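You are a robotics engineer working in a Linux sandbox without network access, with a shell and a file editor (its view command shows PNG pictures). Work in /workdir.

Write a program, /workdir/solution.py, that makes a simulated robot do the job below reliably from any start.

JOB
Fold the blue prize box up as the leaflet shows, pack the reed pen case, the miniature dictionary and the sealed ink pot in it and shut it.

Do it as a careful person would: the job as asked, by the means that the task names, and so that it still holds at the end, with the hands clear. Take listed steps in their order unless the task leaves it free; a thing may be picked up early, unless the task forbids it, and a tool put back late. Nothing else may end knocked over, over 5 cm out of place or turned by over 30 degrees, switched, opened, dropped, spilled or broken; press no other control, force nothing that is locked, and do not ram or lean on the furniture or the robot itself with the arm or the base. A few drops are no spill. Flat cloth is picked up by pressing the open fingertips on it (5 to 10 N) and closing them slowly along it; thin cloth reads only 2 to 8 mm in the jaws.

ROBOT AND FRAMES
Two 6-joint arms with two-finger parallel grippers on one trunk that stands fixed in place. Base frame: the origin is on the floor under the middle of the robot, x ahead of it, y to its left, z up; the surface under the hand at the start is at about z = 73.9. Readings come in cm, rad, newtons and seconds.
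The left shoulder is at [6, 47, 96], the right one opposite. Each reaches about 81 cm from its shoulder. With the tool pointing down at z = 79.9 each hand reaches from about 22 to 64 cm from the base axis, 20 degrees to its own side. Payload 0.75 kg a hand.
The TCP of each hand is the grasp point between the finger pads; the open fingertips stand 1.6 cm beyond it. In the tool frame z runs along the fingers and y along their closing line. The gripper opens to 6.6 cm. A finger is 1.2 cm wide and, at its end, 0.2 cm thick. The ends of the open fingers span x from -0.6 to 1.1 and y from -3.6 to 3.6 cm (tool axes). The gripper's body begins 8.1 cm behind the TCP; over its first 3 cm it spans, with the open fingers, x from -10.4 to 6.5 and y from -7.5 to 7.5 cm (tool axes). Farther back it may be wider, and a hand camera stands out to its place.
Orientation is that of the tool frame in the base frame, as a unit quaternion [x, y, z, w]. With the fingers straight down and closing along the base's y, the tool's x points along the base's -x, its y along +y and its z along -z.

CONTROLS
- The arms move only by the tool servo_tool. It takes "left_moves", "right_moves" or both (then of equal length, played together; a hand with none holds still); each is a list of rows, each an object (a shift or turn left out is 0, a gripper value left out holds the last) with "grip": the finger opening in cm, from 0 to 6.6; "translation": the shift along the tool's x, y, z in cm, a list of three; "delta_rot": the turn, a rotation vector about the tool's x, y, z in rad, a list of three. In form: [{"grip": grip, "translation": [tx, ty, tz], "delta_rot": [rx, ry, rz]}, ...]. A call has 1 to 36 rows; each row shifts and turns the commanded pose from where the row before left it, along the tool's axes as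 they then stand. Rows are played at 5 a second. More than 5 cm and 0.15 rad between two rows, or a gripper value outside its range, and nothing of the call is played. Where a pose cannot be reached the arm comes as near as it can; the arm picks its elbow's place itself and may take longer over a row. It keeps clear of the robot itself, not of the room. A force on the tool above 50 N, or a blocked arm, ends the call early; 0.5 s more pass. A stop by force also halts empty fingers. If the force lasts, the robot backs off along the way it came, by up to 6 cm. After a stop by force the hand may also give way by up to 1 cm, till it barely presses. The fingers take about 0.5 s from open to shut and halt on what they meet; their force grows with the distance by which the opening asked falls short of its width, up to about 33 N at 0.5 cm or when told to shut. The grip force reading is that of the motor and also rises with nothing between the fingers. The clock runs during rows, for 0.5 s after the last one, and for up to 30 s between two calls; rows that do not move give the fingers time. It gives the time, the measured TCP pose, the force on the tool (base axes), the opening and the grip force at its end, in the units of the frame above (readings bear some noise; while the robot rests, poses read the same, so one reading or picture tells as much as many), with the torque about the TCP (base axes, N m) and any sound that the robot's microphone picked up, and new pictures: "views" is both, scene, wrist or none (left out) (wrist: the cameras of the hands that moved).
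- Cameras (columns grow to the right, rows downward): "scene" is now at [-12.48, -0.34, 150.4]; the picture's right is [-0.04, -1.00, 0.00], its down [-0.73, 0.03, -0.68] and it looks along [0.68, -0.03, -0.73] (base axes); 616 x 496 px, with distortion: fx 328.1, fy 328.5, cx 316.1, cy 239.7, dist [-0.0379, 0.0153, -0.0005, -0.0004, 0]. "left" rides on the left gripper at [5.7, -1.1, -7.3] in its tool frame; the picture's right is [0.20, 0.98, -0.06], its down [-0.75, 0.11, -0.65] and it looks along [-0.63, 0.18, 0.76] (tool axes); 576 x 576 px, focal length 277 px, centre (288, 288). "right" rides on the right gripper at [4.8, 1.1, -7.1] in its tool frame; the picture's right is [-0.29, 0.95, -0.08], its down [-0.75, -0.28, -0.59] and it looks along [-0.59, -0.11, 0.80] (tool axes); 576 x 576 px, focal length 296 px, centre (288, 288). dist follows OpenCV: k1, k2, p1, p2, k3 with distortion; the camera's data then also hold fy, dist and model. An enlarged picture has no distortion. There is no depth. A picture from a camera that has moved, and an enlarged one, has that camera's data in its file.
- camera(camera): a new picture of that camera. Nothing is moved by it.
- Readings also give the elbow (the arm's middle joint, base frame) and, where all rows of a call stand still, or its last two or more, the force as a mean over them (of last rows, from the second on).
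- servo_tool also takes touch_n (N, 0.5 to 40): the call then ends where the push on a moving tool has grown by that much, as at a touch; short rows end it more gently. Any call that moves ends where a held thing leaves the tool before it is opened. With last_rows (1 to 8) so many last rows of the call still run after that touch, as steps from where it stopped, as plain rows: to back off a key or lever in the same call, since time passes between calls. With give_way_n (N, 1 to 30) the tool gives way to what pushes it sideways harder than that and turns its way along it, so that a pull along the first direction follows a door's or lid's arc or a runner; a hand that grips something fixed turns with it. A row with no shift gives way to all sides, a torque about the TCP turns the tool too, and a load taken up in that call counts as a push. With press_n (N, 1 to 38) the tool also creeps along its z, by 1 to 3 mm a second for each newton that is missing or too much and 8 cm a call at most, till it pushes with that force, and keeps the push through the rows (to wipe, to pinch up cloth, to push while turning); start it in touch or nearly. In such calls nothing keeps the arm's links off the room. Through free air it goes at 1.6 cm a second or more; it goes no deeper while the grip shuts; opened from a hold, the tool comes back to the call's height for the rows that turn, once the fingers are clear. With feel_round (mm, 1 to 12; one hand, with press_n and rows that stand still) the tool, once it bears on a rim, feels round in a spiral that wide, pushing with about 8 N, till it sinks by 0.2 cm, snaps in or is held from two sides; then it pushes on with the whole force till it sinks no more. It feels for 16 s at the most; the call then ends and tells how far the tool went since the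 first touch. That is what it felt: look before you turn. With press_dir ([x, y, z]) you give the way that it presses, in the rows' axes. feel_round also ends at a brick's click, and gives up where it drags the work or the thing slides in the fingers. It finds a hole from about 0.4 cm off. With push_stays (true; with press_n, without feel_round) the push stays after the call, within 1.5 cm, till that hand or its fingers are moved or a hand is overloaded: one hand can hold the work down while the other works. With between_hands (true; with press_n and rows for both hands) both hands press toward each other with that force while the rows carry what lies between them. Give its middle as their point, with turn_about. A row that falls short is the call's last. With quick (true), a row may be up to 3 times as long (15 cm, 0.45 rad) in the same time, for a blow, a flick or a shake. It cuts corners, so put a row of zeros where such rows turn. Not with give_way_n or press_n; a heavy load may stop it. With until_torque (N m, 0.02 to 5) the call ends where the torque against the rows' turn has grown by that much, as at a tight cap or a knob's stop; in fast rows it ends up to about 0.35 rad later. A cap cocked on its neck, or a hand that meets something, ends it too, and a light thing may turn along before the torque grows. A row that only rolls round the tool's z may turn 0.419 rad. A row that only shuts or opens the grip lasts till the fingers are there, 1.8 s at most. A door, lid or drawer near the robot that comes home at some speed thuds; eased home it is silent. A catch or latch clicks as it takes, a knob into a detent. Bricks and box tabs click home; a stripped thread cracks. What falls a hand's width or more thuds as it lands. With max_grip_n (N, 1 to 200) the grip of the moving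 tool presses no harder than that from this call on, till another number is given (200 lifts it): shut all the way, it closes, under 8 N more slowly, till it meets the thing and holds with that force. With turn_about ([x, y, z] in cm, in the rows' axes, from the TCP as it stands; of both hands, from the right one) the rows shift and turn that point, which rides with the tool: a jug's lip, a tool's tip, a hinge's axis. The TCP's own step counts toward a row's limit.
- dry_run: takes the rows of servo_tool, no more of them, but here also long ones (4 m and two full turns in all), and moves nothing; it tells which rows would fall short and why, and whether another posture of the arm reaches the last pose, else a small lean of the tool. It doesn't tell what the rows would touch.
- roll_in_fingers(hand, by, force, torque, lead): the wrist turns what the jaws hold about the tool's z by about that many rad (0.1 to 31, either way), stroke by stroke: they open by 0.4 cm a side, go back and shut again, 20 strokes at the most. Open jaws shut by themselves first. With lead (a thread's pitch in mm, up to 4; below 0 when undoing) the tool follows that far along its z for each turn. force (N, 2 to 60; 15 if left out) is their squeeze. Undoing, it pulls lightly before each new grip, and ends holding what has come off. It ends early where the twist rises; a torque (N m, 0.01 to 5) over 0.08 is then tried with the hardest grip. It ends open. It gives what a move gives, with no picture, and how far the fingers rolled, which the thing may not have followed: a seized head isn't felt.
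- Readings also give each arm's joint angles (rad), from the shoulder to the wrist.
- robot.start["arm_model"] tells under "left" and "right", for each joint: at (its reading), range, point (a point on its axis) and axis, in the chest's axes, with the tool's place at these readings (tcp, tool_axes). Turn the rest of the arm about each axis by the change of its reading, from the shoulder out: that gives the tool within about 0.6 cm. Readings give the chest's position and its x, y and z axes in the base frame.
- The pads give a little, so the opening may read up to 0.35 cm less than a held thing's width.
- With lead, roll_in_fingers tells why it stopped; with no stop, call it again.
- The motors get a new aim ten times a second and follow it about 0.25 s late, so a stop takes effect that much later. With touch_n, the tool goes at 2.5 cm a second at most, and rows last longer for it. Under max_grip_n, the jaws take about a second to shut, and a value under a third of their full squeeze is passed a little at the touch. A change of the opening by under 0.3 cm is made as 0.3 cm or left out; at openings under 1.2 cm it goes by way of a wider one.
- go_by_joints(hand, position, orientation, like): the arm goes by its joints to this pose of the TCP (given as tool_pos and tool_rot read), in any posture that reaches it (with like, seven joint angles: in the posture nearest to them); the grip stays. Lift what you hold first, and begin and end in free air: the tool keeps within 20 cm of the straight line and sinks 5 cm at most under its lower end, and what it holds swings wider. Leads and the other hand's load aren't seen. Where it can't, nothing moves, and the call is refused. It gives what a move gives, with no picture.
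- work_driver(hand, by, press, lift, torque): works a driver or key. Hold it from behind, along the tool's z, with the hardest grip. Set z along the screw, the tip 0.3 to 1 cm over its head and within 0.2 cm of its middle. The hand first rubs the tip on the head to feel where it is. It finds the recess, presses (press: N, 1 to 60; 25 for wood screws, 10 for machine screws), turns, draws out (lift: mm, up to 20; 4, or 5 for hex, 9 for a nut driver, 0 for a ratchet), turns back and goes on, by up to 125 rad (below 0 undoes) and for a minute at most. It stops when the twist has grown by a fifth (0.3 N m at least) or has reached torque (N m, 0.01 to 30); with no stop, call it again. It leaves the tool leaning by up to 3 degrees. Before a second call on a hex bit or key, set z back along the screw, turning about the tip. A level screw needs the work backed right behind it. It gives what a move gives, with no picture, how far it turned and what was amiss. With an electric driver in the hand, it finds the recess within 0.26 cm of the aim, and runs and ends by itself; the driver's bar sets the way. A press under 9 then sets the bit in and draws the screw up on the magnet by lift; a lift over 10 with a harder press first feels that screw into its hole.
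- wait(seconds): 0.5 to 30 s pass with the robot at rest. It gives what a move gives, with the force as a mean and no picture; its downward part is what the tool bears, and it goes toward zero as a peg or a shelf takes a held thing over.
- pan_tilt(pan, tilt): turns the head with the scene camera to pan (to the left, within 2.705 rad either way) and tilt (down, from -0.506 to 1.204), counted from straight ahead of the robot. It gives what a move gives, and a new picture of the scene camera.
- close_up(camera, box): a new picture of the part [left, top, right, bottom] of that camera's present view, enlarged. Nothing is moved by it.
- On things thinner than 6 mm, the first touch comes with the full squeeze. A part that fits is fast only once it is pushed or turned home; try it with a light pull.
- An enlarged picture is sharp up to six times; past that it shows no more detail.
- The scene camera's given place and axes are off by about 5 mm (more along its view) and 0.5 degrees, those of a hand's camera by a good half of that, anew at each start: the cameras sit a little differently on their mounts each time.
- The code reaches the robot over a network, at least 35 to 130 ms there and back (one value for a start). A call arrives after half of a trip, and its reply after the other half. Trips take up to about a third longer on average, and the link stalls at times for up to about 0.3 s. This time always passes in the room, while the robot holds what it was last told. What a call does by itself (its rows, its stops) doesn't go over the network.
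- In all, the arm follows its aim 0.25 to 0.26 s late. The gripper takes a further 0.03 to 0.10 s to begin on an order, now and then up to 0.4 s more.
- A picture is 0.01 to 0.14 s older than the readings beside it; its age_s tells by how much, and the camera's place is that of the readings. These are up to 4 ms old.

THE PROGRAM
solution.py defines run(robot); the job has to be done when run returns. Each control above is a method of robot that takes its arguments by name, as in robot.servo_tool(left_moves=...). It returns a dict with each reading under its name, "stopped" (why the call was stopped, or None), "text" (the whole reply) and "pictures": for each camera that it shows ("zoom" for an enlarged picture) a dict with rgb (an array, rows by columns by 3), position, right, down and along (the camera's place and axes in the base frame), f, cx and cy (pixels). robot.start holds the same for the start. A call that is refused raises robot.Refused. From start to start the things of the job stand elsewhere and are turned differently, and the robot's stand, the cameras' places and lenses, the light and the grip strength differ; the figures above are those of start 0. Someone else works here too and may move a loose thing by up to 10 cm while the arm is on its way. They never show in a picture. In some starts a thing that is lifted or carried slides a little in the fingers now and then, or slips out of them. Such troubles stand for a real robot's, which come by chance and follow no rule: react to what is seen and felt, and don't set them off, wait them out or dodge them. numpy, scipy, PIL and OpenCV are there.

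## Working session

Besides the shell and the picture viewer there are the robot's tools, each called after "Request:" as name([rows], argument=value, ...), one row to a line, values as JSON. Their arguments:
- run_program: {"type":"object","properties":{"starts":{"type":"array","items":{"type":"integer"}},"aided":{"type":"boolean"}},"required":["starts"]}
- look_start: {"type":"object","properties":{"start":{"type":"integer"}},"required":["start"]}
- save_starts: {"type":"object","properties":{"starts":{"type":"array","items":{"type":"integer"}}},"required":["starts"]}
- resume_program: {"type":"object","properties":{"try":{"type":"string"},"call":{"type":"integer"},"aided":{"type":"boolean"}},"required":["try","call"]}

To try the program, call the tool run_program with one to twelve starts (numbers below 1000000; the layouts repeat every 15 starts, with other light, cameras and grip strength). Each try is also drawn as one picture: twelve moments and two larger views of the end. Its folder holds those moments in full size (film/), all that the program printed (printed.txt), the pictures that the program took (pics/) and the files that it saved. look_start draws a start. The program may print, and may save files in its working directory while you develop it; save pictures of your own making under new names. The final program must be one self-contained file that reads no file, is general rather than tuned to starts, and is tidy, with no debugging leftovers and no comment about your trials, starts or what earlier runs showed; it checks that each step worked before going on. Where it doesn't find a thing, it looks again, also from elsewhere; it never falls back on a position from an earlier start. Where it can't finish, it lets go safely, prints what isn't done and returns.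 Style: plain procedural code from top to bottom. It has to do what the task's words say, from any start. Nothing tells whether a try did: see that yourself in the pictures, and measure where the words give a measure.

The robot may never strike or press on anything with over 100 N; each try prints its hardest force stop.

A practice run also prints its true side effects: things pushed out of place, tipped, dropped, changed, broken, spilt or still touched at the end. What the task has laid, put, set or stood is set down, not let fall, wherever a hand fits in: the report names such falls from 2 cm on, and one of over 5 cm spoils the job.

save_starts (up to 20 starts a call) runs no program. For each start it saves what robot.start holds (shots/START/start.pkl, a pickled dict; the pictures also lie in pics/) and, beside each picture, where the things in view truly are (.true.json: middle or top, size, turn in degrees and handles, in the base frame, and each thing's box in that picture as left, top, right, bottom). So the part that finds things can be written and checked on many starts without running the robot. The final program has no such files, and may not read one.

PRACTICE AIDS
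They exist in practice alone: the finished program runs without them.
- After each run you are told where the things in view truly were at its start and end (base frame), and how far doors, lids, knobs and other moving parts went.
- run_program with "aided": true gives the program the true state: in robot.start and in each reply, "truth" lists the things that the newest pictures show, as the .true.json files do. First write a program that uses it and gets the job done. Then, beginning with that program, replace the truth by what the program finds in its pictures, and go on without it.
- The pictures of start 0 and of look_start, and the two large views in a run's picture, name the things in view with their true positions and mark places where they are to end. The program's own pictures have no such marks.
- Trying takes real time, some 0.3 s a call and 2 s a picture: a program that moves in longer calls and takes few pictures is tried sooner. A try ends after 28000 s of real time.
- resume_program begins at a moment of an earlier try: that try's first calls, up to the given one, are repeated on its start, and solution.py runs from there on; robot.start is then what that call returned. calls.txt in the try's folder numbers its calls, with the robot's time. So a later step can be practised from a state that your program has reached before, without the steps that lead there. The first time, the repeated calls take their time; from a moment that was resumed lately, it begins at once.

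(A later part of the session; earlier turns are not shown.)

```bash
cd /workdir && cat dev/fold.py dev/steps.py
```

```text
from pack import *
# ---------------------------------------------------------------- folding

UPRIGHT = aim(0, 0, 0)
STARTS = {  # hand, place of the box, from crease to edge, place along the crease, the hand's heading, span, press, roll
    'near': ('right', WORK, 4.32, -4.8, 90, 5.6, 28, 32),
    'far': ('right', WORK, 4.32, -4.8, 90, 5.6, 30, 32),
    'top': ('right', WORK, 4.79, 0, 0, 6.2, 28, 42),
    'near_wing': ('left', (42, -7), 3.5, 19.5, -90, 5.6, 28, 28),
    'far_wing': ('left', PACK, 3.5, 19.5, -90, 5.6, 30, 28),
    'flap': ('left', PACK, 3.5, 0, 0, 5.6, 26, 28)}
SQUEEZES = (20, 14, 22, 11)
SIDE_WALL = dict(hand='right', length=4.32, place=WORK, hold=(4.8, aim(-80, 28, 180)),
                 push=(-3.2, aim(90, 18, 180), 16), bend=145, want=84, least=78)
WING = dict(hand='left', length=3.5, place=PACK, hold=(12, aim(90, 29, 90), 28),
            push=(19.5, aim(-90, 18, 180), 12), bend=157, want=91, least=84)
WALLS = dict(near=SIDE_WALL, far=SIDE_WALL, near_wing=WING, far_wing=WING,
             flap=dict(WING, hold=(14, aim(90, 32, 90), 26), push=(0, aim(-90, 15, -90), 12), bend=99, want=59, least=48))


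def on_table(place):
    return pose(None, (*place, S['box'][2, 3]))


def slide_blank(target):
    """At each end of the blank one fingertip rides on the card, which keeps the other on its edge and off the table."""
    def hooks(share, out, z, down=0, inward=0):
        B, keys = between(S['box'], target, share), {}
        for h, name, length in (('right', 'inner', 4.12), ('left', 'flap', 3.53)):
            C = crease_frame(name)
            tip = leaned(h, B @ pad(C, tilted(C, 7), length + out, z, 1.8), B[:3, 1])
            keys[h] = key(inv(S['box']) @ tip, 1.8, -down * Z - inward * SIDE[h] * Y)
        return keys

    reach(hooks(0, 0.8, 1.4), within=0.25)
    way = [hooks(0, 0.8, 0.5), hooks(0, 0.8, HALF, 7), hooks(0, 0, HALF, 9, 2), hooks(0, 0, HALF, 13, 3)]
    way += [hooks(share, 0, HALF, 13, 7.5) for share in (0, 0.25, 0.5, 0.75, 1, 1)]
    way += [hooks(1, 0, HALF, 7), hooks(1, 0.5, HALF, 2), hooks(1, 0.8, 2)]
    work({h: [keys[h] for keys in way] for h in SIDE}, 0.5)
    S['box'] = target


def wall_grip(grip, B=np.eye(4), force=0, z=2.8):
    return key(B @ pose(UPRIGHT, (0, -6.32, z)), grip, -force * Z)


def take_box_to(target):
    """Grips the front wall and slides the box by it."""
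    reach({'right': wall_grip(3.5)})
    work({'right': [wall_grip(0.5)] * 5 + [wall_grip(0.5, inv(S['box']) @ target)] * 2}, 0.8, turn=0.04, max_grip_n=20)
    S['box'] = target


def let_wall_go():
    work({'right': [wall_grip(0.5)] * 3 + [wall_grip(3.5)] * 3 + [wall_grip(3.5, z=7)]}, max_grip_n=200)


def slide_box(place, within=2.5):
    """Brings the box to where the arms reach the next piece of work well."""
    if apart(S['box'], on_table(place)) > within:
        if S['locked']:
            take_box_to(on_table(place))
            let_wall_go()
        else:
            slide_blank(on_table(place))
        inspect(*SIDE)
    return apart(S['box'], on_table(place)) <= within


def crease_frame(name, along=0):
    """On a flat crease: x toward the panel's free edge, z up."""
    _, point, axis, _ = PANELS[name]
    axis = np.array([*axis, 0.])
    return pose(np.stack([np.cross(Z, axis), -axis, Z], 1), np.array([*point, 0.]) + along * abs(axis))


def pad(C, R, x, z, width):
    """The pose that has the tip of the outer finger's pad at x, z of a crease's frame; with the width negative, the inner's."""
    return pose(R, apply(C, [x, 0, z]) - np.sign(R[:, 1] @ C[:3, 0]) * R[:, 1] * width / 2)


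def tilted(C, tilt, R=UPRIGHT):
    return rotm(np.radians(tilt) * C[:3, 1]) @ R


def outer_spot(name, v, **angles):
    """Where a spot on a panel's outer face goes, as x, z in the frame of the front or back crease."""
    p = apply(frames(angles)[name], [0, v, -HALF])
    return np.array([p[1] * np.sign(v) - 6.65, p[2]])


def is_started(name):
    return S['angles'][name] + S['angles']['inner'] * (name == 'top') > 9


def start_fold(name):
    """One fingertip presses on the card behind the crease, the other squeezes the edge, and the hand rolls."""
    if is_started(name):
        return True
    h, place, length, along, heading, span, press, roll = STARTS[name]
    C = crease_frame(name, along)

    def at(tilt, z, grip, force, out=0):
        return key(pad(C, tilted(C, tilt, aim(heading, 0)), length - span - 0.1 + out, z, 0.2 - span), grip, -force * Z)

    persist(slide_box, place, 1.7 if along else 3)
    aside(OTHER[h])
    reach({h: at(6, 1.5, 6.6, 0, 0.5 * span - 2.6)}, within=0.15)
    expect(**{name: (0, 19, 38)})
    landing = [at(6, z, 6.6, force, 0.5 * span - 2.6) for z, force in ((0.85, 0), (0.5, 2))]
    work({h: landing + [at(6, 0.45, span, force) for force in (2, 2, 2, 10, 20, press)]}, 0.3)
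    for tilt in range(5, -2, -1):
        work({h: [at(tilt, max(0.1 * tilt - 0.15, HALF), span, press)]})
        inner_tip_bears = (S['box'] @ C)[:3, 1] @ S['reply'][h + '_ft_torque'] > -0.05
        if inner_tip_bears and tilt < 5:
            break
    S['tries'][name] += 1
    squeeze = SQUEEZES[(S['tries'][name] - 1) % len(SQUEEZES)]
    work({h: [at(tilt - less, HALF, 3, press) for less in (0, 0, 0.5, 1, 1.5, 2)]}, max_grip_n=squeeze)
    tilt -= 2
    for last, limit, relief in ((-10, 22, 0), (-16, 16, 1), (-23, 13, 3), (-roll, 10, 5)):
        press -= relief
        work({h: [at(a, 0.2, 3, press) for a in range(last, tilt, 3)][::-1]}, max_grip_n=min(squeeze, limit))
        tilt = last
        if width_of(h) < span - 1.2:
            break
    move({h: [key(tip_of(h), 3, -press * k * Z) for k in (0.7, 0.4)] + [key(tip_of(h), width_of(h) + 0.4)] * 2})
    move({h: [raised(tip_of(h), 4)]}, 0.7, max_grip_n=200)
    inspect(h)
    return is_started(name)


def fold_wall(name):
    """One finger scoops the lifted edge up and bends it well past its angle, since the card springs back."""
    persist(start_fold, name)
    wall = WALLS[name]
    h, length, (along, upright, force) = wall['hand'], wall['length'], wall['push']
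    persist(slide_box, wall['place'], 3.5)
    hold(OTHER[h], *wall['hold'])
    C = crease_frame(name, along)
    R, low, way = tilted(C, 5, upright), np.clip(length * sin(S['angles'][name]) - 0.6, 0.1, 0.4), []
    for a in np.linspace(S['angles'][name], wall['bend'] + S['extra'].get(name, 0), 18):
        x, z = (length * cos(a), length * sin(a) - 1.3) if a < 90 else ((length - 1.3) * cos(a), (length - 1.3) * sin(a))
        way.append(pad(C, R, x + HALF * sin(a) - 0.2 * max(cos(a), 0), max(z - HALF * cos(a), low), 6.6))
    reach({h: key(pad(C, R, length + 0.7, low, 6.6), 6.6)})
    expect(**{name: (0, wall['want'], 110)}, **{ear: (-40, -12, 4) for ear in HINGES if PANELS[ear][0] == name})
    work({h: way}, 0.6, max_grip_n=200)
    insist(h, force)
    wait(7)
    work({h: way[:6:-2]})
    angle = inspect(h)[name]
    if angle > wall['want'] - 25:
        S['extra'][name] = min(S['extra'].get(name, 0) + (wall['want'] - angle) / 0.8, 18)
    return angle > wall['least']


def fold_ear(name):
    """Breaks the crease by the ear's low corner, then pinches the ear toward the side, which the other finger backs."""
    wall, h = PANELS[name][0], 'right' if name.endswith('fe') else 'left'
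    side, end = (1 if wall == 'far' else -1), SIDE[h]

    def at(u, v, z, width, force=0):
        return key(pose(aim(-90 * end, 25 + 7 * end, 180), (side * (u - width / 2), end * (6.33 + v), z)), width, -end * force * Y)

    if S['angles'][name] > 70:
        return True
    persist(slide_box, WORK, 3.5)
    hold(OTHER[h], *(SIDE_WALL['hold'] if h == 'right' else (-10, aim(80, 18, 180))))
    look(**{wall: (66, 100), name: (-40, 110)})
    first, outside_ear = S['angles'][name], np.clip(abs(corners(np.eye(4), S['angles'], [name])[:, 0]).max() + 1, 11.2, 13.4)
    reach({h: at(outside_ear, 4, 1, outside_ear - 6.8) if first < 45 else at(10, 5, 1.5, 4.3)})
    expect(**{name: (-40, 86, 120), wall: (66, S['angles'][wall], 100)})
    if first < 45:
        work({h: [at(8.9 - 3.8 * sin(a), 4 * cos(a) + 0.5 * sin(a), 1.1, 3.8, 3 * max(sin(a), 0)) for a in np.linspace(min(first, 0), 110, 12)]}, 0.7)
        work({h: [at(5.3, 3, 1.4, 4.3), at(6.5, 5, 1.5, 4.3), at(10, 5, 1.5, 4.3)]}, 1.2)
    way = [at(10, 2.6, 1.5, 4.3), at(10, 0, 1.8, 4.8, 3)]
    for a in np.linspace(100, 140, 9):
        outer = np.interp(a, [100, 130], [9.9, 9.05])
        way.append(at(outer, 3.5 * cos(a), 0.015 * a + 0.4, outer - 8.65 + 3.5 * sin(a), 4))
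    work({h: way}, 0.5)
    wait(7)
    work({h: [at(9.3, 2.8, 2, 2.9)]}, 0.7)
    return inspect(h)[name] > 70


def raise_front():
    """Scoops the front wall up by its inner half and holds it upright."""
    persist(start_fold, 'top')
    hold('left', 2.2, aim(-90, 40, -90))
    C = crease_frame('front')
    R = tilted(C, 45)
    way = [pad(C, R, 8.3, 0.65, 6.6)]
    for a in np.linspace(2, 92, 16):
        width, spot = np.interp(a, [30, 80], [6.6, 3]), outer_spot('inner', -14.64, front=a, top=20 + 0.25 * a, inner=3 + 0.1 * a)
        way.append(key(pad(C, R, *spot, width), width, 3 * C[:3, :3] @ [-sin(1.5 * a), 0, cos(1.5 * a)]))
    reach({'right': key(pad(C, R, 10, 0.7, 6.6), 6.6)}, within=0.15)
    expect(front=(0, 52, 80), top=(0, 27, 60), inner=(2, 4, 6))
    work({'right': way}, 0.6)
    wait(7)
    work({'right': way[:6:-2]})
    return inspect('right')['front'] > 38


def double_front():
    """One finger rolls the inner wall down and draws the front wall back meanwhile, which would else wedge the ears under it."""
    C, (front, top, inner) = crease_frame('front', 5.2), (S['angles'][name] for name in ('front', 'top', 'inner'))
    first = min(front + top + inner, 170)
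    square = max(140, first + 10)
    slopes = [first - 27, first, square, 190, 215, 240, 270]
    fronts = [front - 14, front, min(90, front + 0.75 * (square - first)), 80, 81, 85, 90]
    tops = [top - 6, top, max(top, 22), 40, 46, 54, 66]

    def at(slope):
        front, top = np.interp(slope, slopes, fronts), np.interp(slope, slopes, tops)
        x, z = outer_spot('inner', -14.64, front=front, top=top, inner=slope - front - top)
        x += np.interp(slope, [170, 230], [0.3, 0])
        tilt, width = (np.degrees(np.arctan2(z - 1.5, 0.3 - x)), np.hypot(z - 1.5, 0.3 - x)) if slope > 190 else (40, 4.6)
        push = np.interp(slope, [87, 190], [0, 4]) * C[:3, :3] @ [-0.5 * max(sin(slope), 0), 0, cos(min(slope, 180))]
        return key(pad(C, tilted(C, min(tilt, 42)), x, z, -width), width, push)

    reach({'right': at(slopes[0])})
    expect(front=(30, 90, 94), top=(10, 36, 40), inner=(20, 72, 80))
    work({'right': [at(a) for a in np.linspace(slopes[0], 180, 13)[1:]]}, 0.6)
    work({'right': [at(a) for a in range(185, 256, 5)]}, 0.3, max_grip_n=20)
    work({'right': pinch(0, z=tip_of('right')[2, 3] - S['box'][2, 3])}, max_grip_n=200)


def pinch(grip, rock=0, z=1.8):
    return [key(pose(tilted(crease_frame('front'), tilt), (5.2, -6.33, z)), grip, -4 * Z) for tilt in np.linspace(0, rock, 5)]


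def flatten_front():
    """Pinches the double wall shut; where the tabs drag on the floor, rocking the hand lifts them."""
    for _ in range(4):
        work({'right': pinch(width_of('right') + 0.6) + pinch(0)})
        if width_of('right') < 1.15:
            return width_of('right') > 0.5
        work({'right': pinch(0, 14)})
    return False


def roll_front():
    """The right hand pinches the double wall shut, and the left presses on its ridge till the tabs click into the floor."""
    def ridge(z, force=0):
        return key(pose(aim(-41, 28, -90), (-6.3, -6.25, z)), 0, -force * Z)

    hold('left', 2.2, aim(-90, 40, -90))
    clicks = S['clicks']
    double_front()
    if flatten_front():
        reach({'left': ridge(6)}, within=0.15)
        work({'left': [ridge(4.9), *(ridge(4.6, force) for force in (7, 14, 21, 27))]}, 0.3)
        for _ in range(4):
            if S['clicks'] == clicks:
                work({'right': pinch(1.4) + pinch(0)})
        work({'right': pinch(1.4)})
        wait(7)
        work({'left': [ridge(4.6, 12), ridge(4.6), ridge(7)]})
    work({'right': pinch(6.6)})
    if inspect(*SIDE)['front'] > 80 and S['clicks']:
        S['locked'] = dict.fromkeys(('front', 'top', 'inner', 'far', 'near', 'far_fe', 'near_fe'), 90)
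        S['angles'].update(S['locked'])
    return bool(S['locked'])


def raise_back():
    """Tips the box by its front wall, so that a finger gets under the lid, and holds the back wall upright."""
    inspect(*SIDE)
    take_box_to(on_table(PACK))
    edge = pose(None, (0, -6.8, -HALF))
    work({'right': [wall_grip(0.5, edge @ pose(rotm(0.16 * X)) @ inv(edge))]}, 0.8, turn=0.03)
    C = crease_frame('back')
    R = tilted(C, 45)
    travel({'left': boxed(key(pad(C, R, 21, 4, 6.6), 6.6))}, 11)
    expect(back=(0, 46, 80), lid=(0, 0, 40))
    work({'left': [pad(C, R, 18, 1, 6.6), pad(C, R, 14.6, 0.9, 6.6)]}, 0.8)
    work({'right': [wall_grip(0.5, force=5)]}, turn=0.03)
    way = [pad(C, R, *outer_spot('lid', 20.95, back=a, lid=4 + 0.1 * a), 6.6) for a in np.linspace(8, 90, 14)]
    work({'left': way}, 1)
    wait(7)
    work({'left': way[:4:-1]})
    let_wall_go()
    work({'left': [way[5] @ pose(None, -7 * Z)]})
    return inspect(*SIDE)['back'] > 30


def on_back(back, lid, push=(0, 0, 0)):
    """The left hand with one fingertip on the lid; as that comes down, the other gets behind the back wall."""
    C, width, tilt = crease_frame('back'), np.interp(back + lid, [60, 118], [2, 6.3]), np.interp(back + lid, [66, 116], [58, 40])
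    return key(pad(C, tilted(C, tilt), *outer_spot('lid', 16.45, back=back, lid=lid), -width - 0.3), width, push)


def lower_lid():
    """The right hand's fingertips stop the box from sliding, while the left pushes the lid over till its wings are inside."""
    def stop(v):
        return key(pose(aim(90, 48), (0, v, 3.4)), 6.6)

    back, lid = S['angles']['back'], S['angles']['lid']
    way = [on_back(a, max(lid, np.interp(a, [38, 70, 80, 88], [0, 10, 16, 26]))) for a in np.linspace(back - 8, 88, 7)]
    reach({'right': stop(-8.3), 'left': key(pose(None, 9 * Y) @ way[0][0], way[0][1])})
    expect(back=(30, 55, 94), lid=(0, 35, 96))
    work({'right': [stop(-7.1)]}, 0.4)
    work({'left': way + [on_back(90, max(lid, a), -force * (Y + Z)) for a, force in ((36, 1), (44, 1.5), (55, 1.5), (63, 1.5))]}, 0.5)
    work({'right': [stop(-13)]}, 1)
    S['angles'].update(back=89, lid=61)
    aside('right')
    look(lid=(44, 72), far_wing=(0, 100), near_wing=(0, 100))


def astride(*stations, push=0 * Y):
    """Waypoints through stations: the lower fingertip's place, the angle at which the upper holds the lid, the share of the push."""
    C, way = crease_frame('back'), []
    rows = [np.r_[low, outer_spot('lid', 21, back=89, lid=lid) - low, share] for low, lid, share in stations]
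    for a, b in zip(rows[:1] + rows, rows):
        for x, z, across, up, share in np.linspace(a, b, 2 + int(abs(b - a)[:4].max() / 0.3))[1:]:
            width = np.hypot(across, up)
            way.append(key(pad(C, tilted(C, -np.degrees(np.arctan2(up, across))), x, z, -width), width, share * push))
    return way


def tuck_flap():
    """The left hand backs the box. One finger of the right bends the flap, and the other leads the lid down.

    Only the flap's spring keeps the lid shut, so it is bent no more than it must be."""
    def at(angle, flap, slack, share):
        return outer_spot('flap', 25.85, back=89, lid=max(angle, lid), flap=flap), max(angle, lid) - slack, share

    lid, flap = min(S['angles']['back'] + S['angles']['lid'] - 89, 76), min(S['angles']['flap'], 62)
    tip, width, _ = astride(at(0, flap, 8, 0))[0]
    reach({'right': key(pose(None, 1.3 * Z) @ tip, width)}, 13, within=0.15)
    expect(back=(30, 87, 94), lid=(25, 68, 96), flap=(-20, 90, 100))
    bend, S['tuck'] = S['tuck'], S['tuck'] + 6
    work({'right': astride(at(0, flap, 8, 0), at(60, 75, 5, 0.5), push=2.5 * Y - 1.5 * Z)}, 0.4)
    work({'left': [on_back(90, 59, -2 * Y)]}, 0.2)
    work({'right': astride(at(60, 75, 5, 0.5), at(62, 95, 2, 1), push=2.5 * Y - 1.5 * Z)}, 0.4)
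    insist('right', 7, S['box'][:3, :3] @ unit(2 * Y - Z))
    insist('left', 7, S['box'][:3, 1])
    left, right = (ARM[h]['push'] @ S['box'][:3, :3] for h in ('left', 'right'))
    work({'left': [on_back(90, 59, 1.1 * left)],
          'right': astride(at(62, 95, 2, 1), at(64, bend, 0, 1.1), at(74, bend, 0, 1.1), at(74, bend - 2, -5, 1.1), push=right)}, 0.4)
    work({'left': [on_back(90, 59, share * left) for share in (0.8, 0.5, 0.3)],
          'right': astride(at(74, bend - 2, -5, 1.1), ((-12.85, 5.6), 82, 0.3), ((-14.6, 5.3), 84, 0), push=right)}, 0.4)


def shut_lid():
    def on_lid(lid):
        return (-15.4, 19.7 - 0.175 * lid), lid, 0

    slope = inspect(*SIDE)['back'] + S['angles']['lid']
    if slope < 148:
        persist(slide_box, PACK, 2.5 if slope < 80 else 9)
        lower_lid()
    elif slope < 170:
        reach({'left': on_back(84, 65)})
    if slope < 170:
        tuck_flap()
    else:
        reach({'right': astride(on_lid(70))[0]})
    expect(back=(30, 87, 94), lid=(25, 94, 98), flap=(-20, 86, 100), far_wing=(-10, 90, 100), near_wing=(-10, 90, 100))
    work({'right': astride(on_lid(85), on_lid(92))}, 0.3)
    move({'right': [key(ARM['right']['goal'], push=-2 * Z)]})
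    wait(8)
    work({'left': [pose(None, Y + Z) @ inv(S['box']) @ ARM['left']['goal']]})
    aside('left')
    work({'right': astride(on_lid(84))}, 0.3)
    rest()
    wait(3)
    angles = inspect()
    return angles['back'] + angles['lid'] > 176 and min(angles[name] for name in ('back', 'flap', 'far_wing', 'near_wing')) > 60


from fold import *
# ---------------------------------------------------------------- the job

def set_up():
    persist(find_blank)
    persist(calibrate)
    persist(find_things, *SIZES)
    for name in SIZES:
        persist(make_room, name)
    persist(slide_box, WORK, 1.7)
    persist(calibrate)


def fold_sides():
    for step in (start_fold, fold_wall):
        for name in ('near', 'far'):
            persist(step, name)
    for name in ('near_fe', 'far_fe', 'near_be', 'far_be'):
        persist(fold_ear, name)


def fold_front():
    persist(raise_front)
    persist(roll_front)


def fold_lid():
    for step in (start_fold, fold_wall):
        for name in ('near_wing', 'far_wing', 'flap'):
            persist(step, name)
    persist(raise_back)


def pack_things():
    for name in SIZES:
        persist(pack, name)


def shut_box():
    persist(shut_lid)


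STAGES = [set_up, fold_sides, fold_front, fold_lid, pack_things, shut_box]


def run(robot):
    begin(robot)
    for i, stage in enumerate(STAGES):
        try:
            stage()
        except GiveUp as step:
            print(f'Could not {step}. Not done:', ', '.join(s.__name__.replace('_', ' ') for s in STAGES[i:]))
            try:
                let_go()
            except (RuntimeError, robot.Refused) as trouble:
                print(f'The hands could not be drawn away: {trouble}')
            return
    print('The box is folded, packed and shut.')
```

```bash
cd /workdir && cat dev/model.py dev/ctl.py dev/hands.py
```

```text
import re
from itertools import product

import cv2
import numpy as np
from scipy.ndimage import binary_opening, maximum_filter
from scipy.optimize import least_squares
from scipy.spatial.transform import Rotation as Rot

X, Y, Z = np.eye(3)


# ---------------------------------------------------------------- poses

def rotm(w):
    return cv2.Rodrigues(np.asarray(w, float))[0]


def rotv(R):
    return Rot.from_matrix(R).as_rotvec()


def rz(a):
    c, s = np.cos(a), np.sin(a)
    return np.array([[c, -s, 0], [s, c, 0], [0, 0, 1.]])


def ry(a):
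    c, s = np.cos(a), np.sin(a)
    return np.array([[c, 0, s], [0, 1., 0], [-s, 0, c]])


def pose(R=None, p=(0, 0, 0)):
    T = np.eye(4)
    T[:3, 3] = p
    if R is not None:
        T[:3, :3] = R
    return T


def inv(T):
    return pose(T[:3, :3].T, -T[:3, :3].T @ T[:3, 3])


def apply(T, P):
    return np.asarray(P, float) @ T[:3, :3].T + T[:3, 3]


def nudge(x):
    return pose(rotm(x[3:6]), x[:3])


def gap(A, B):
    return np.r_[A[:3, 3] - B[:3, 3], rotv(A[:3, :3] @ B[:3, :3].T)]


def unit(v):
    return v / (np.linalg.norm(v, axis=-1, keepdims=True) + 1e-12)


def yaw_of(T):
    return np.degrees(np.arctan2(T[1, 0], T[0, 0]))


def sin(deg):
    return np.sin(np.radians(deg))


def cos(deg):
    return np.cos(np.radians(deg))


# ---------------------------------------------------------------- the box
# Box frame: origin in the middle of the floor's card, x to the far side, y to the lid, z up.

HALF = 0.15


def mirrored(half):
    return half + [(-u, v) for u, v in half[::-1]]


def make_panels():
    """name: (parent, point of the crease, direction of the crease, outline on the flat blank)"""
    panels = {
        'floor': (None, None, None, mirrored([(8.65, -6.65), (8.65, 6.65)])),
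        'front': ('floor', (0, -6.65), (-1, 0), mirrored([(8.79, -10.97), (8.79, -6.65)])),
        'top': ('front', (0, -10.97), (-1, 0), mirrored([(8.39, -11.64), (8.39, -10.97)])),
        'inner': ('top', (0, -11.64), (-1, 0), mirrored([(8.07, -15.76), (8.39, -11.64)])),
        'back': ('floor', (0, 6.65), (1, 0), mirrored([(8.66, 6.65), (8.66, 10.95)])),
        'lid': ('back', (0, 10.95), (1, 0), mirrored([(8.3, 10.95), (8.3, 23.25)])),
        'flap': ('lid', (0, 23.25), (1, 0), mirrored([(7.77, 23.25), (6.56, 26.78)]))}
    for s, side in ((1, 'far'), (-1, 'near')):
        for name, parent, point, axis, outline in (
                (side, 'floor', (s * 8.65, 0), (0, -s), [(8.65, -6.33), (12.97, -6.33), (12.97, 6.33), (8.65, 6.33)]),
                (side + '_fe', side, (0, -6.33), (-1, 0),
                 [(9.0, -11.92), (11.78, -11.92), (12.78, -9.93), (12.78, -6.33), (9.0, -6.33)]),
                (side + '_be', side, (0, 6.33), (1, 0),
                 [(9.0, 6.33), (12.78, 6.33), (12.78, 9.37), (11.78, 11.37), (9.0, 11.37)]),
                (side + '_wing', 'lid', (s * 8.22, 0), (0, -s),
                 [(8.22, 11.6), (9.0, 11.8), (9.72, 12.35), (10.7, 13.52), (11.72, 15.45), (11.72, 21.27), (8.22, 22.66)])):
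            panels[name] = (parent, point, axis, [(s * u, v) for u, v in outline][::s])
    return panels


PANELS = make_panels()
NAMES = list(PANELS)
HINGES = NAMES[1:]


def prism(outline, low, high):
    """Planes (n, d) with n.p + d <= 0 inside; the two faces come first."""
    a = np.array(outline, float)
    e = np.roll(a, -1, 0) - a
    n = unit(np.c_[e[:, 1], -e[:, 0]])
    planes = np.r_[[[0, 0, 1, -high], [0, 0, -1, low]], np.c_[n, 0 * a[:, 0], -(n * a).sum(1)]]
    return np.r_[planes, np.repeat(planes[-1:], 10 - len(planes), 0)]


SOLIDS = np.array([prism(PANELS[n][3], -HALF, HALF) for n in NAMES])


def make_rims(step=0.4):
    """Points along the panels' borders on both faces (panel, place, direction), and which planes of SOLIDS are blue."""
    rows, blue = [], np.ones(SOLIDS.shape[:2], bool)
    for i, name in enumerate(NAMES):
        outline = np.c_[PANELS[name][3], np.zeros(len(PANELS[name][3]))]
        for j, (a, b) in enumerate(zip(outline, np.roll(outline, -1, 0))):
            count, d = int(np.linalg.norm(b - a) / step), unit(b - a)
            blue[i, j + 2] = (SOLIDS @ np.r_[(a + b) / 2 + 0.1 * np.cross(d, Z), 1] <= 0).all(1).any()
            for t in (np.arange(count) + .5) / max(count, 1):
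                p = a + t * (b - a)
                tab = 0.41 * (name == 'inner' and p[1] < -15 and 3.05 < abs(p[0]) < 6.45)
                rows += [np.r_[i, p + [0, -tab, z], d] for z in (HALF, -HALF)]
    rows = np.array(rows)
    return rows[:, 0].astype(int), rows[:, 1:4], rows[:, 4:], blue


RIM_PANEL, RIM_POINT, RIM_ALONG, BLUE = make_rims()


def hangs_on(name, hinge):
    return name is not None and (name == hinge or hangs_on(PANELS[name][0], hinge))


CARRIED = {h: np.array([hangs_on(n, h) for n in NAMES]) for h in NAMES}


def frames(angles):
    """Each panel's move from the flat blank, for crease angles in degrees."""
    F = {'floor': np.eye(4)}
    for name in HINGES:
        parent, point, axis, _ = PANELS[name]
        R, p = rotm(np.radians(angles.get(name, 0)) * np.array([*axis, 0.])), np.array([*point, 0.])
        F[name] = F[parent] @ pose(R, p - R @ p)
    return F


def corners(B, angles, names=NAMES):
    F = frames(angles)
    return np.concatenate([apply(B @ F[n], np.c_[PANELS[n][3], np.zeros(len(PANELS[n][3]))]) for n in names])


from see import *
# ---------------------------------------------------------------- moving

S = {}
ARM = {}
RESTS = ((29, 42, 100, 0), (38, 36, 108, -20), (26, 24, 104, -40))


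def begin(robot):
    S.update(robot=robot, reply=robot.start, scene=np.eye(4), card={}, angles=dict.fromkeys(HINGES, 0), things={}, moved={}, extra={},
             locked={}, clicks=0, tries=dict.fromkeys(HINGES, 0), tuck=106, missed=None)
    S['box'] = pose(None, 74 * Z)
    for h in SIDE:
        T = read_tool(robot.start, h)
        ARM[h] = dict(errors=np.zeros(10), command=T, goal=T @ TIP, q=joints(robot.start, h), way=np.zeros(6, int),
                      trim=np.zeros(6), grip=robot.start[h + '_width'], views=[], run=np.zeros(6), push=np.zeros(3), load=None, post=None,
                      lag=np.radians([[0] * 6, [0.17, 0.5, 0.6, 0.17, 0.1, 0.2], [-0.17, -1.3, -0.2, -0.17, -0.3, -0.2]]),
                      mount=inv(T) @ cam_pose(robot.start['pictures'][h]))


def tip_of(h):
    return true_tool(S['reply'], h, ARM[h]['errors']) @ TIP


def width_of(h):
    return S['reply'][h + '_width']


def lag_scale(h, q):
    return np.array([1, np.clip(chain(h, q)[3][1] / 6.5, 0.3, 1.4), 1, 1, 1, 1])


def reachable(h, tip, margin=0.):
    """The same pose, drawn toward the shoulder as far as the arm needs."""
    inward = unit((shoulder(h) - apply(tip, [-0.3, 0, -21.75])) * [1, 1, 0])
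    return pose(None, inward * max(0, margin - spare(h, tip))) @ tip


def key(tip, grip=None, push=(0, 0, 0)):
    """A waypoint: the fingertips' pose, the opening, and the force they are to exert there."""
    return tip, grip, np.array(push, float)


def as_key(point):
    return point if isinstance(point, tuple) else key(point)


def command_for(h, goal, grip, push):
    """The command for a true pose of the fingertips; it leads each joint by what its friction holds back."""
    arm = ARM[h]
    q = ik(h, reachable(h, goal) @ inv(TIP), arm['q'] + arm['errors'][:6])
    _, axes, points, _ = chain(h, q)
    q += np.cross(axes, goal[:3, 3] - points) @ push / 100 / STIFFNESS - joint_errors(h, q, arm['errors'])
    way = np.where(abs(q - arm['q']) > 3e-4, np.sign(q - arm['q']), arm['way']).astype(int)
    arm['trim'] *= (way == arm['way']) * np.exp(-abs(q - arm['q']) / 0.1)
    arm['run'] = np.where(way == arm['way'], arm['run'], 0) + abs(q - arm['q'])
    arm.update(q=q, way=way, goal=goal, grip=grip, push=push, post=None)
    lead = arm['lag'][way, range(6)] * lag_scale(h, q) + arm['trim']
    lifting = way[1:3] == (-1, 1)  # a hard press takes the arm's weight off shoulder and elbow
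    lead[1:3] *= 1 - lifting * np.clip(-push[2] / 20 - 0.2, 0, [1, 0.5])
    return fk(h, np.clip(q + lead, LOW + 0.005, HIGH - 0.005)), grip


def between(A, B, t):
    return pose(A[:3, :3] @ rotm(t * rotv(A[:3, :3].T @ B[:3, :3])), A[:3, 3] + t * (B[:3, 3] - A[:3, 3]))


def shares(spans, step, turn):
    count = max(max(1, np.ceil(np.linalg.norm(d[:3]) / step), np.ceil(np.linalg.norm(d[3:]) / turn)) for d in spans)
    return np.arange(1, count + 1) / count


def row_to(h, T, grip):
    step = inv(ARM[h]['command']) @ T
    ARM[h]['command'] = T
    return {'translation': step[:3, 3].tolist(), 'delta_rot': rotv(step[:3, :3]).tolist(), 'grip': float(np.clip(grip, 0, 6.6))}


def send(commands, **options):
    """Plays commands; card that gives way between the jaws reads as a lost hold, which is no reason to stop."""
    moments = list(zip(*commands.values()))
    while moments:
        rows, played = {h: [] for h in commands}, []
        for i, moment in enumerate(moments):
            parts = shares([gap(T, ARM[h]['command']) for h, (T, _) in zip(rows, moment)], 4.9, 0.147)
            if len(played) + len(parts) > 36:
                break
            played += [i + (t == 1) for t in parts]
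            for h, (T, grip) in zip(rows, moment):
                start = ARM[h]['command']
                rows[h] += [row_to(h, between(start, T, t), grip) for t in parts]
        S['reply'] = reply = S['robot'].servo_tool(**{h + '_moves': r for h, r in rows.items()}, **options)
        S['clicks'] += reply['text'].count('click')
        done = played[-1]
        if reply['stopped'] or 'out of reach' in reply['text']:
            harmless = 'held thing' in reply['text'] and all(ARM[h]['load'] is None for h in rows)
            for h in SIDE:
                ARM[h]['command'] = read_tool(reply, h)
                if h not in rows or not harmless:
                    ARM[h].update(goal=tip_of(h), q=joints(reply, h), way=np.zeros(6, int), trim=np.zeros(6), push=np.zeros(3), post=None)
            if not harmless:
                raise RuntimeError(reply['stopped'] or 'a pose is out of reach')
            row = re.search(r'row (\d+)', reply['text'])
            done = max(1, played[min(int(row[1]), len(played)) - 1] - 1) if row else done
        moments = moments[done:]


def move(paths, step=2.5, turn=0.11, within=None, **options):
    """Moves fingertips through poses or waypoints, both hands in time with each other."""
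    rows = {h: [] for h in paths}
    for i in range(max(map(len, paths.values()))):
        legs = {h: as_key(path[min(i, len(path) - 1)]) for h, path in paths.items()}
        parts = shares([gap(leg[0], ARM[h]['goal']) for h, leg in legs.items()], step, turn)
        for h, (goal, grip, push) in legs.items():
            start, before, grip = ARM[h]['goal'], ARM[h]['push'], ARM[h]['grip'] if grip is None else grip
            rows[h] += [command_for(h, between(start, goal, t), grip, before + t * (push - before)) for t in parts]
    send(rows, **options)
    if within:
        settle(list(paths), within)


def settle(hands, within):
    """In free air: learns the joints' lag and works the rest of the error off."""
    for attempt in range(4):
        rows = {}
        for h in hands:
            arm = ARM[h]
            error = arm['q'] - joints(S['reply'], h)
            if attempt == 0:
                learn = 0.35 * np.clip(error, -0.01, 0.01) * (arm['run'] > 0.03)
                arm['lag'][arm['way'], range(6)] += learn / lag_scale(h, arm['q'])
                arm['trim'] -= learn
            if np.linalg.norm(gap(arm['goal'], tip_of(h))[:3]) > within:
                off = abs(error) * [50, 50, 35, 15, 20, 4] > 0.4 * within
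                way = np.where(off, np.sign(error), arm['way']).astype(int)
                arm['trim'] = np.clip(np.where(way == arm['way'], arm['trim'] + 0.9 * error * off, 0), -0.015, 0.015)
                arm['way'] = way
                rows[h] = [command_for(h, arm['goal'], arm['grip'], arm['push'])]
        if not rows:
            break
        send(rows)


def insist(h, limit, along=np.eye(3), within=0.15):
    """Against a load: pushes harder along these axes, up to a limit, till the fingertips are where they should be."""
    arm, along = ARM[h], np.atleast_2d(along)
    for _ in range(3):
        error = along @ gap(arm['goal'], tip_of(h))[:3]
        if np.linalg.norm(error) < within or np.linalg.norm(arm['push']) > limit - 0.1:
            break
        _, axes, points, _ = chain(h, arm['q'])
        J = np.cross(axes, arm['goal'][:3, 3] - points) @ along.T
        push = arm['push'] + np.linalg.solve(J.T / STIFFNESS @ J / 100, error) @ along
        move({h: [key(arm['goal'], push=push * min(1, limit / np.linalg.norm(push)))]})


def wait(seconds):
    S['reply'] = S['robot'].wait(seconds=seconds)
    S['clicks'] += S['reply']['text'].count('click')


def raised(tip, height):
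    return pose(tip[:3, :3], [*tip[:2, 3], max(tip[2, 3], S['box'][2, 3] + height)])


def leaned(h, tip, axis=None, margin=1.8):
    """The pose turned about the fingertips, as little as brings the wrist within easy reach."""
    inward = np.cross(Z, unit((shoulder(h) - tip[:3, 3]) * [1, 1, 0]))
    axis = inward if axis is None else axis * (axis @ inward)
    for a in np.radians(np.arange(0, 32, 0.5)):
        turned = pose(rotm(a * axis) @ tip[:3, :3], tip[:3, 3])
        if spare(h, turned) >= margin:
            break
    return turned


def clear_height():
    return max(8, corners(np.eye(4), S['angles'])[:, 2].max() + 3)


def travel(goals, height=None, within=0.25):
    """Takes any push off, then goes up, across and down to waypoints."""
    paths, height = {}, height or clear_height()
    for h, (goal, grip, _) in goals.items():
        here, push = ARM[h]['goal'], ARM[h]['push']
        ease = [key(here, push=k * push) for k in (0.6, 0.3, 0, 0)] + [pose(None, Z) @ here] if push.any() else []
        a, b = (ik(h, reachable(h, raised(tip, height)) @ inv(TIP)) for tip in (here, goal))
        way = [raised(fk(h, a + t * (b - a)) @ TIP, height) for t in np.linspace(0, 1, 5)]
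        paths[h] = ease + way[:1] + [key(tip, grip) for tip in way[1:] + [goal]]
    move(paths, step=3, turn=0.14, within=within)


def rest(hands=SIDE, place=RESTS[0]):
    x, y, z, heading = place
    goals = {h: key(pose(aim(heading * SIDE[h], 0), [x, y * SIDE[h], z]), 6.6) for h in hands if ARM[h]['post'] != place}
    if goals:
        travel(goals, within=9)
    for h in hands:
        ARM[h]['post'] = place


from things import *
# ---------------------------------------------------------------- working at the box

OTHER = {'left': 'right', 'right': 'left'}


class GiveUp(Exception):
    pass


def persist(step, *args):
    """Repeats a step till it tells that it has worked."""
    what = ' '.join([step.__name__, *(a for a in args if isinstance(a, str))]).replace('_', ' ')
    troubled = False
    for _ in range(6):
        try:
            if troubled:
                let_go()
                S['moved'] = {**{name: (max(a - 16, min(a, 0)), a + 16) for name, a in S['angles'].items() if name not in S['locked']}, **S['moved']}
                inspect()
            troubled = False
            if step(*args):
                return
        except (RuntimeError, S['robot'].Refused) as trouble:
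            print(f'{what}: {trouble}')
            troubled = True
    raise GiveUp(what)


def let_go():
    """Takes all force off, puts back what a hand still carries, and draws the hands away."""
    wait(1)
    for h, arm in ARM.items():
        origin, arm['load'] = arm['load'], None
        if origin is not None and width_of(h) > 1.5:
            travel({h: key(origin)}, within=9)
        if arm['post'] not in ('aside', *RESTS):
            here, width = tip_of(h), width_of(h) + 1.5
            move({h: [here] + [key(here, width)] * 3 + [here @ pose(None, -5 * Z)]}, step=1, max_grip_n=200)
    rest()


def boxed(point):
    """A waypoint of the box's frame in the base frame."""
    tip, grip, push = as_key(point)
    return key(S['box'] @ tip, grip, S['box'][:3, :3] @ push)


def work(paths, step=2.5, **options):
    move({h: [boxed(point) for point in path] for h, path in paths.items()}, step, **options)


def reach(points, height=None, within=0.25):
    """Takes hands to waypoints at the box; unless the other hand holds it, sees that it is still there."""
    height = height or clear_height()
    if any(ARM[h]['push'].any() for h in SIDE if h not in points):
        return travel({h: boxed(point) for h, point in points.items()}, height, within)
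    travel({h: key(raised(boxed(point)[0], height), point[1]) for h, point in points.items()}, height, 9)
    if look() < 3:
        work({h: [point] for h, point in points.items()}, within=within)
        if look() < 0.5:
            return
    raise RuntimeError('the box has moved')


def aside(*hands):
    goals = {h: boxed(pose(aim(-90 * SIDE[h], 15, 180), (-3, 4 + 24 * SIDE[h], 11))) for h in hands
             if ARM[h]['post'] not in ('aside', RESTS[0])}
    if goals:
        travel(goals, within=9)
    for h in goals:
        ARM[h]['post'] = 'aside'


def expect(**creases):
    """Notes the creases about to move, with the least, the likely and the largest angle that each may then have."""
    S['angles'].update({name: likely for name, (_, likely, _) in creases.items()})
    S['moved'] = {name: (low, high) for name, (low, _, high) in creases.items()}


def inspect(*hands):
    """Takes these hands out of the view and measures the creases that have moved."""
    aside(*hands)
    look(**S['moved'])
    S['moved'] = {}
    return S['angles']


def hold(h, v, R, force=22):
    """Pins the card down with the closed fingertips."""
    if ARM[h]['post'] != v:
        inspect(OTHER[h])
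        reach({h: key(pose(R, (0, v, 1.5)), 0)}, within=0.4)
        work({h: [pose(R, (0, v, 0.6)), *(key(pose(R, (0, v, 0.35)), push=-k * force * Z) for k in (0.4, 0.8, 1))]}, 0.3)
        look()
        ARM[h]['post'] = v
```

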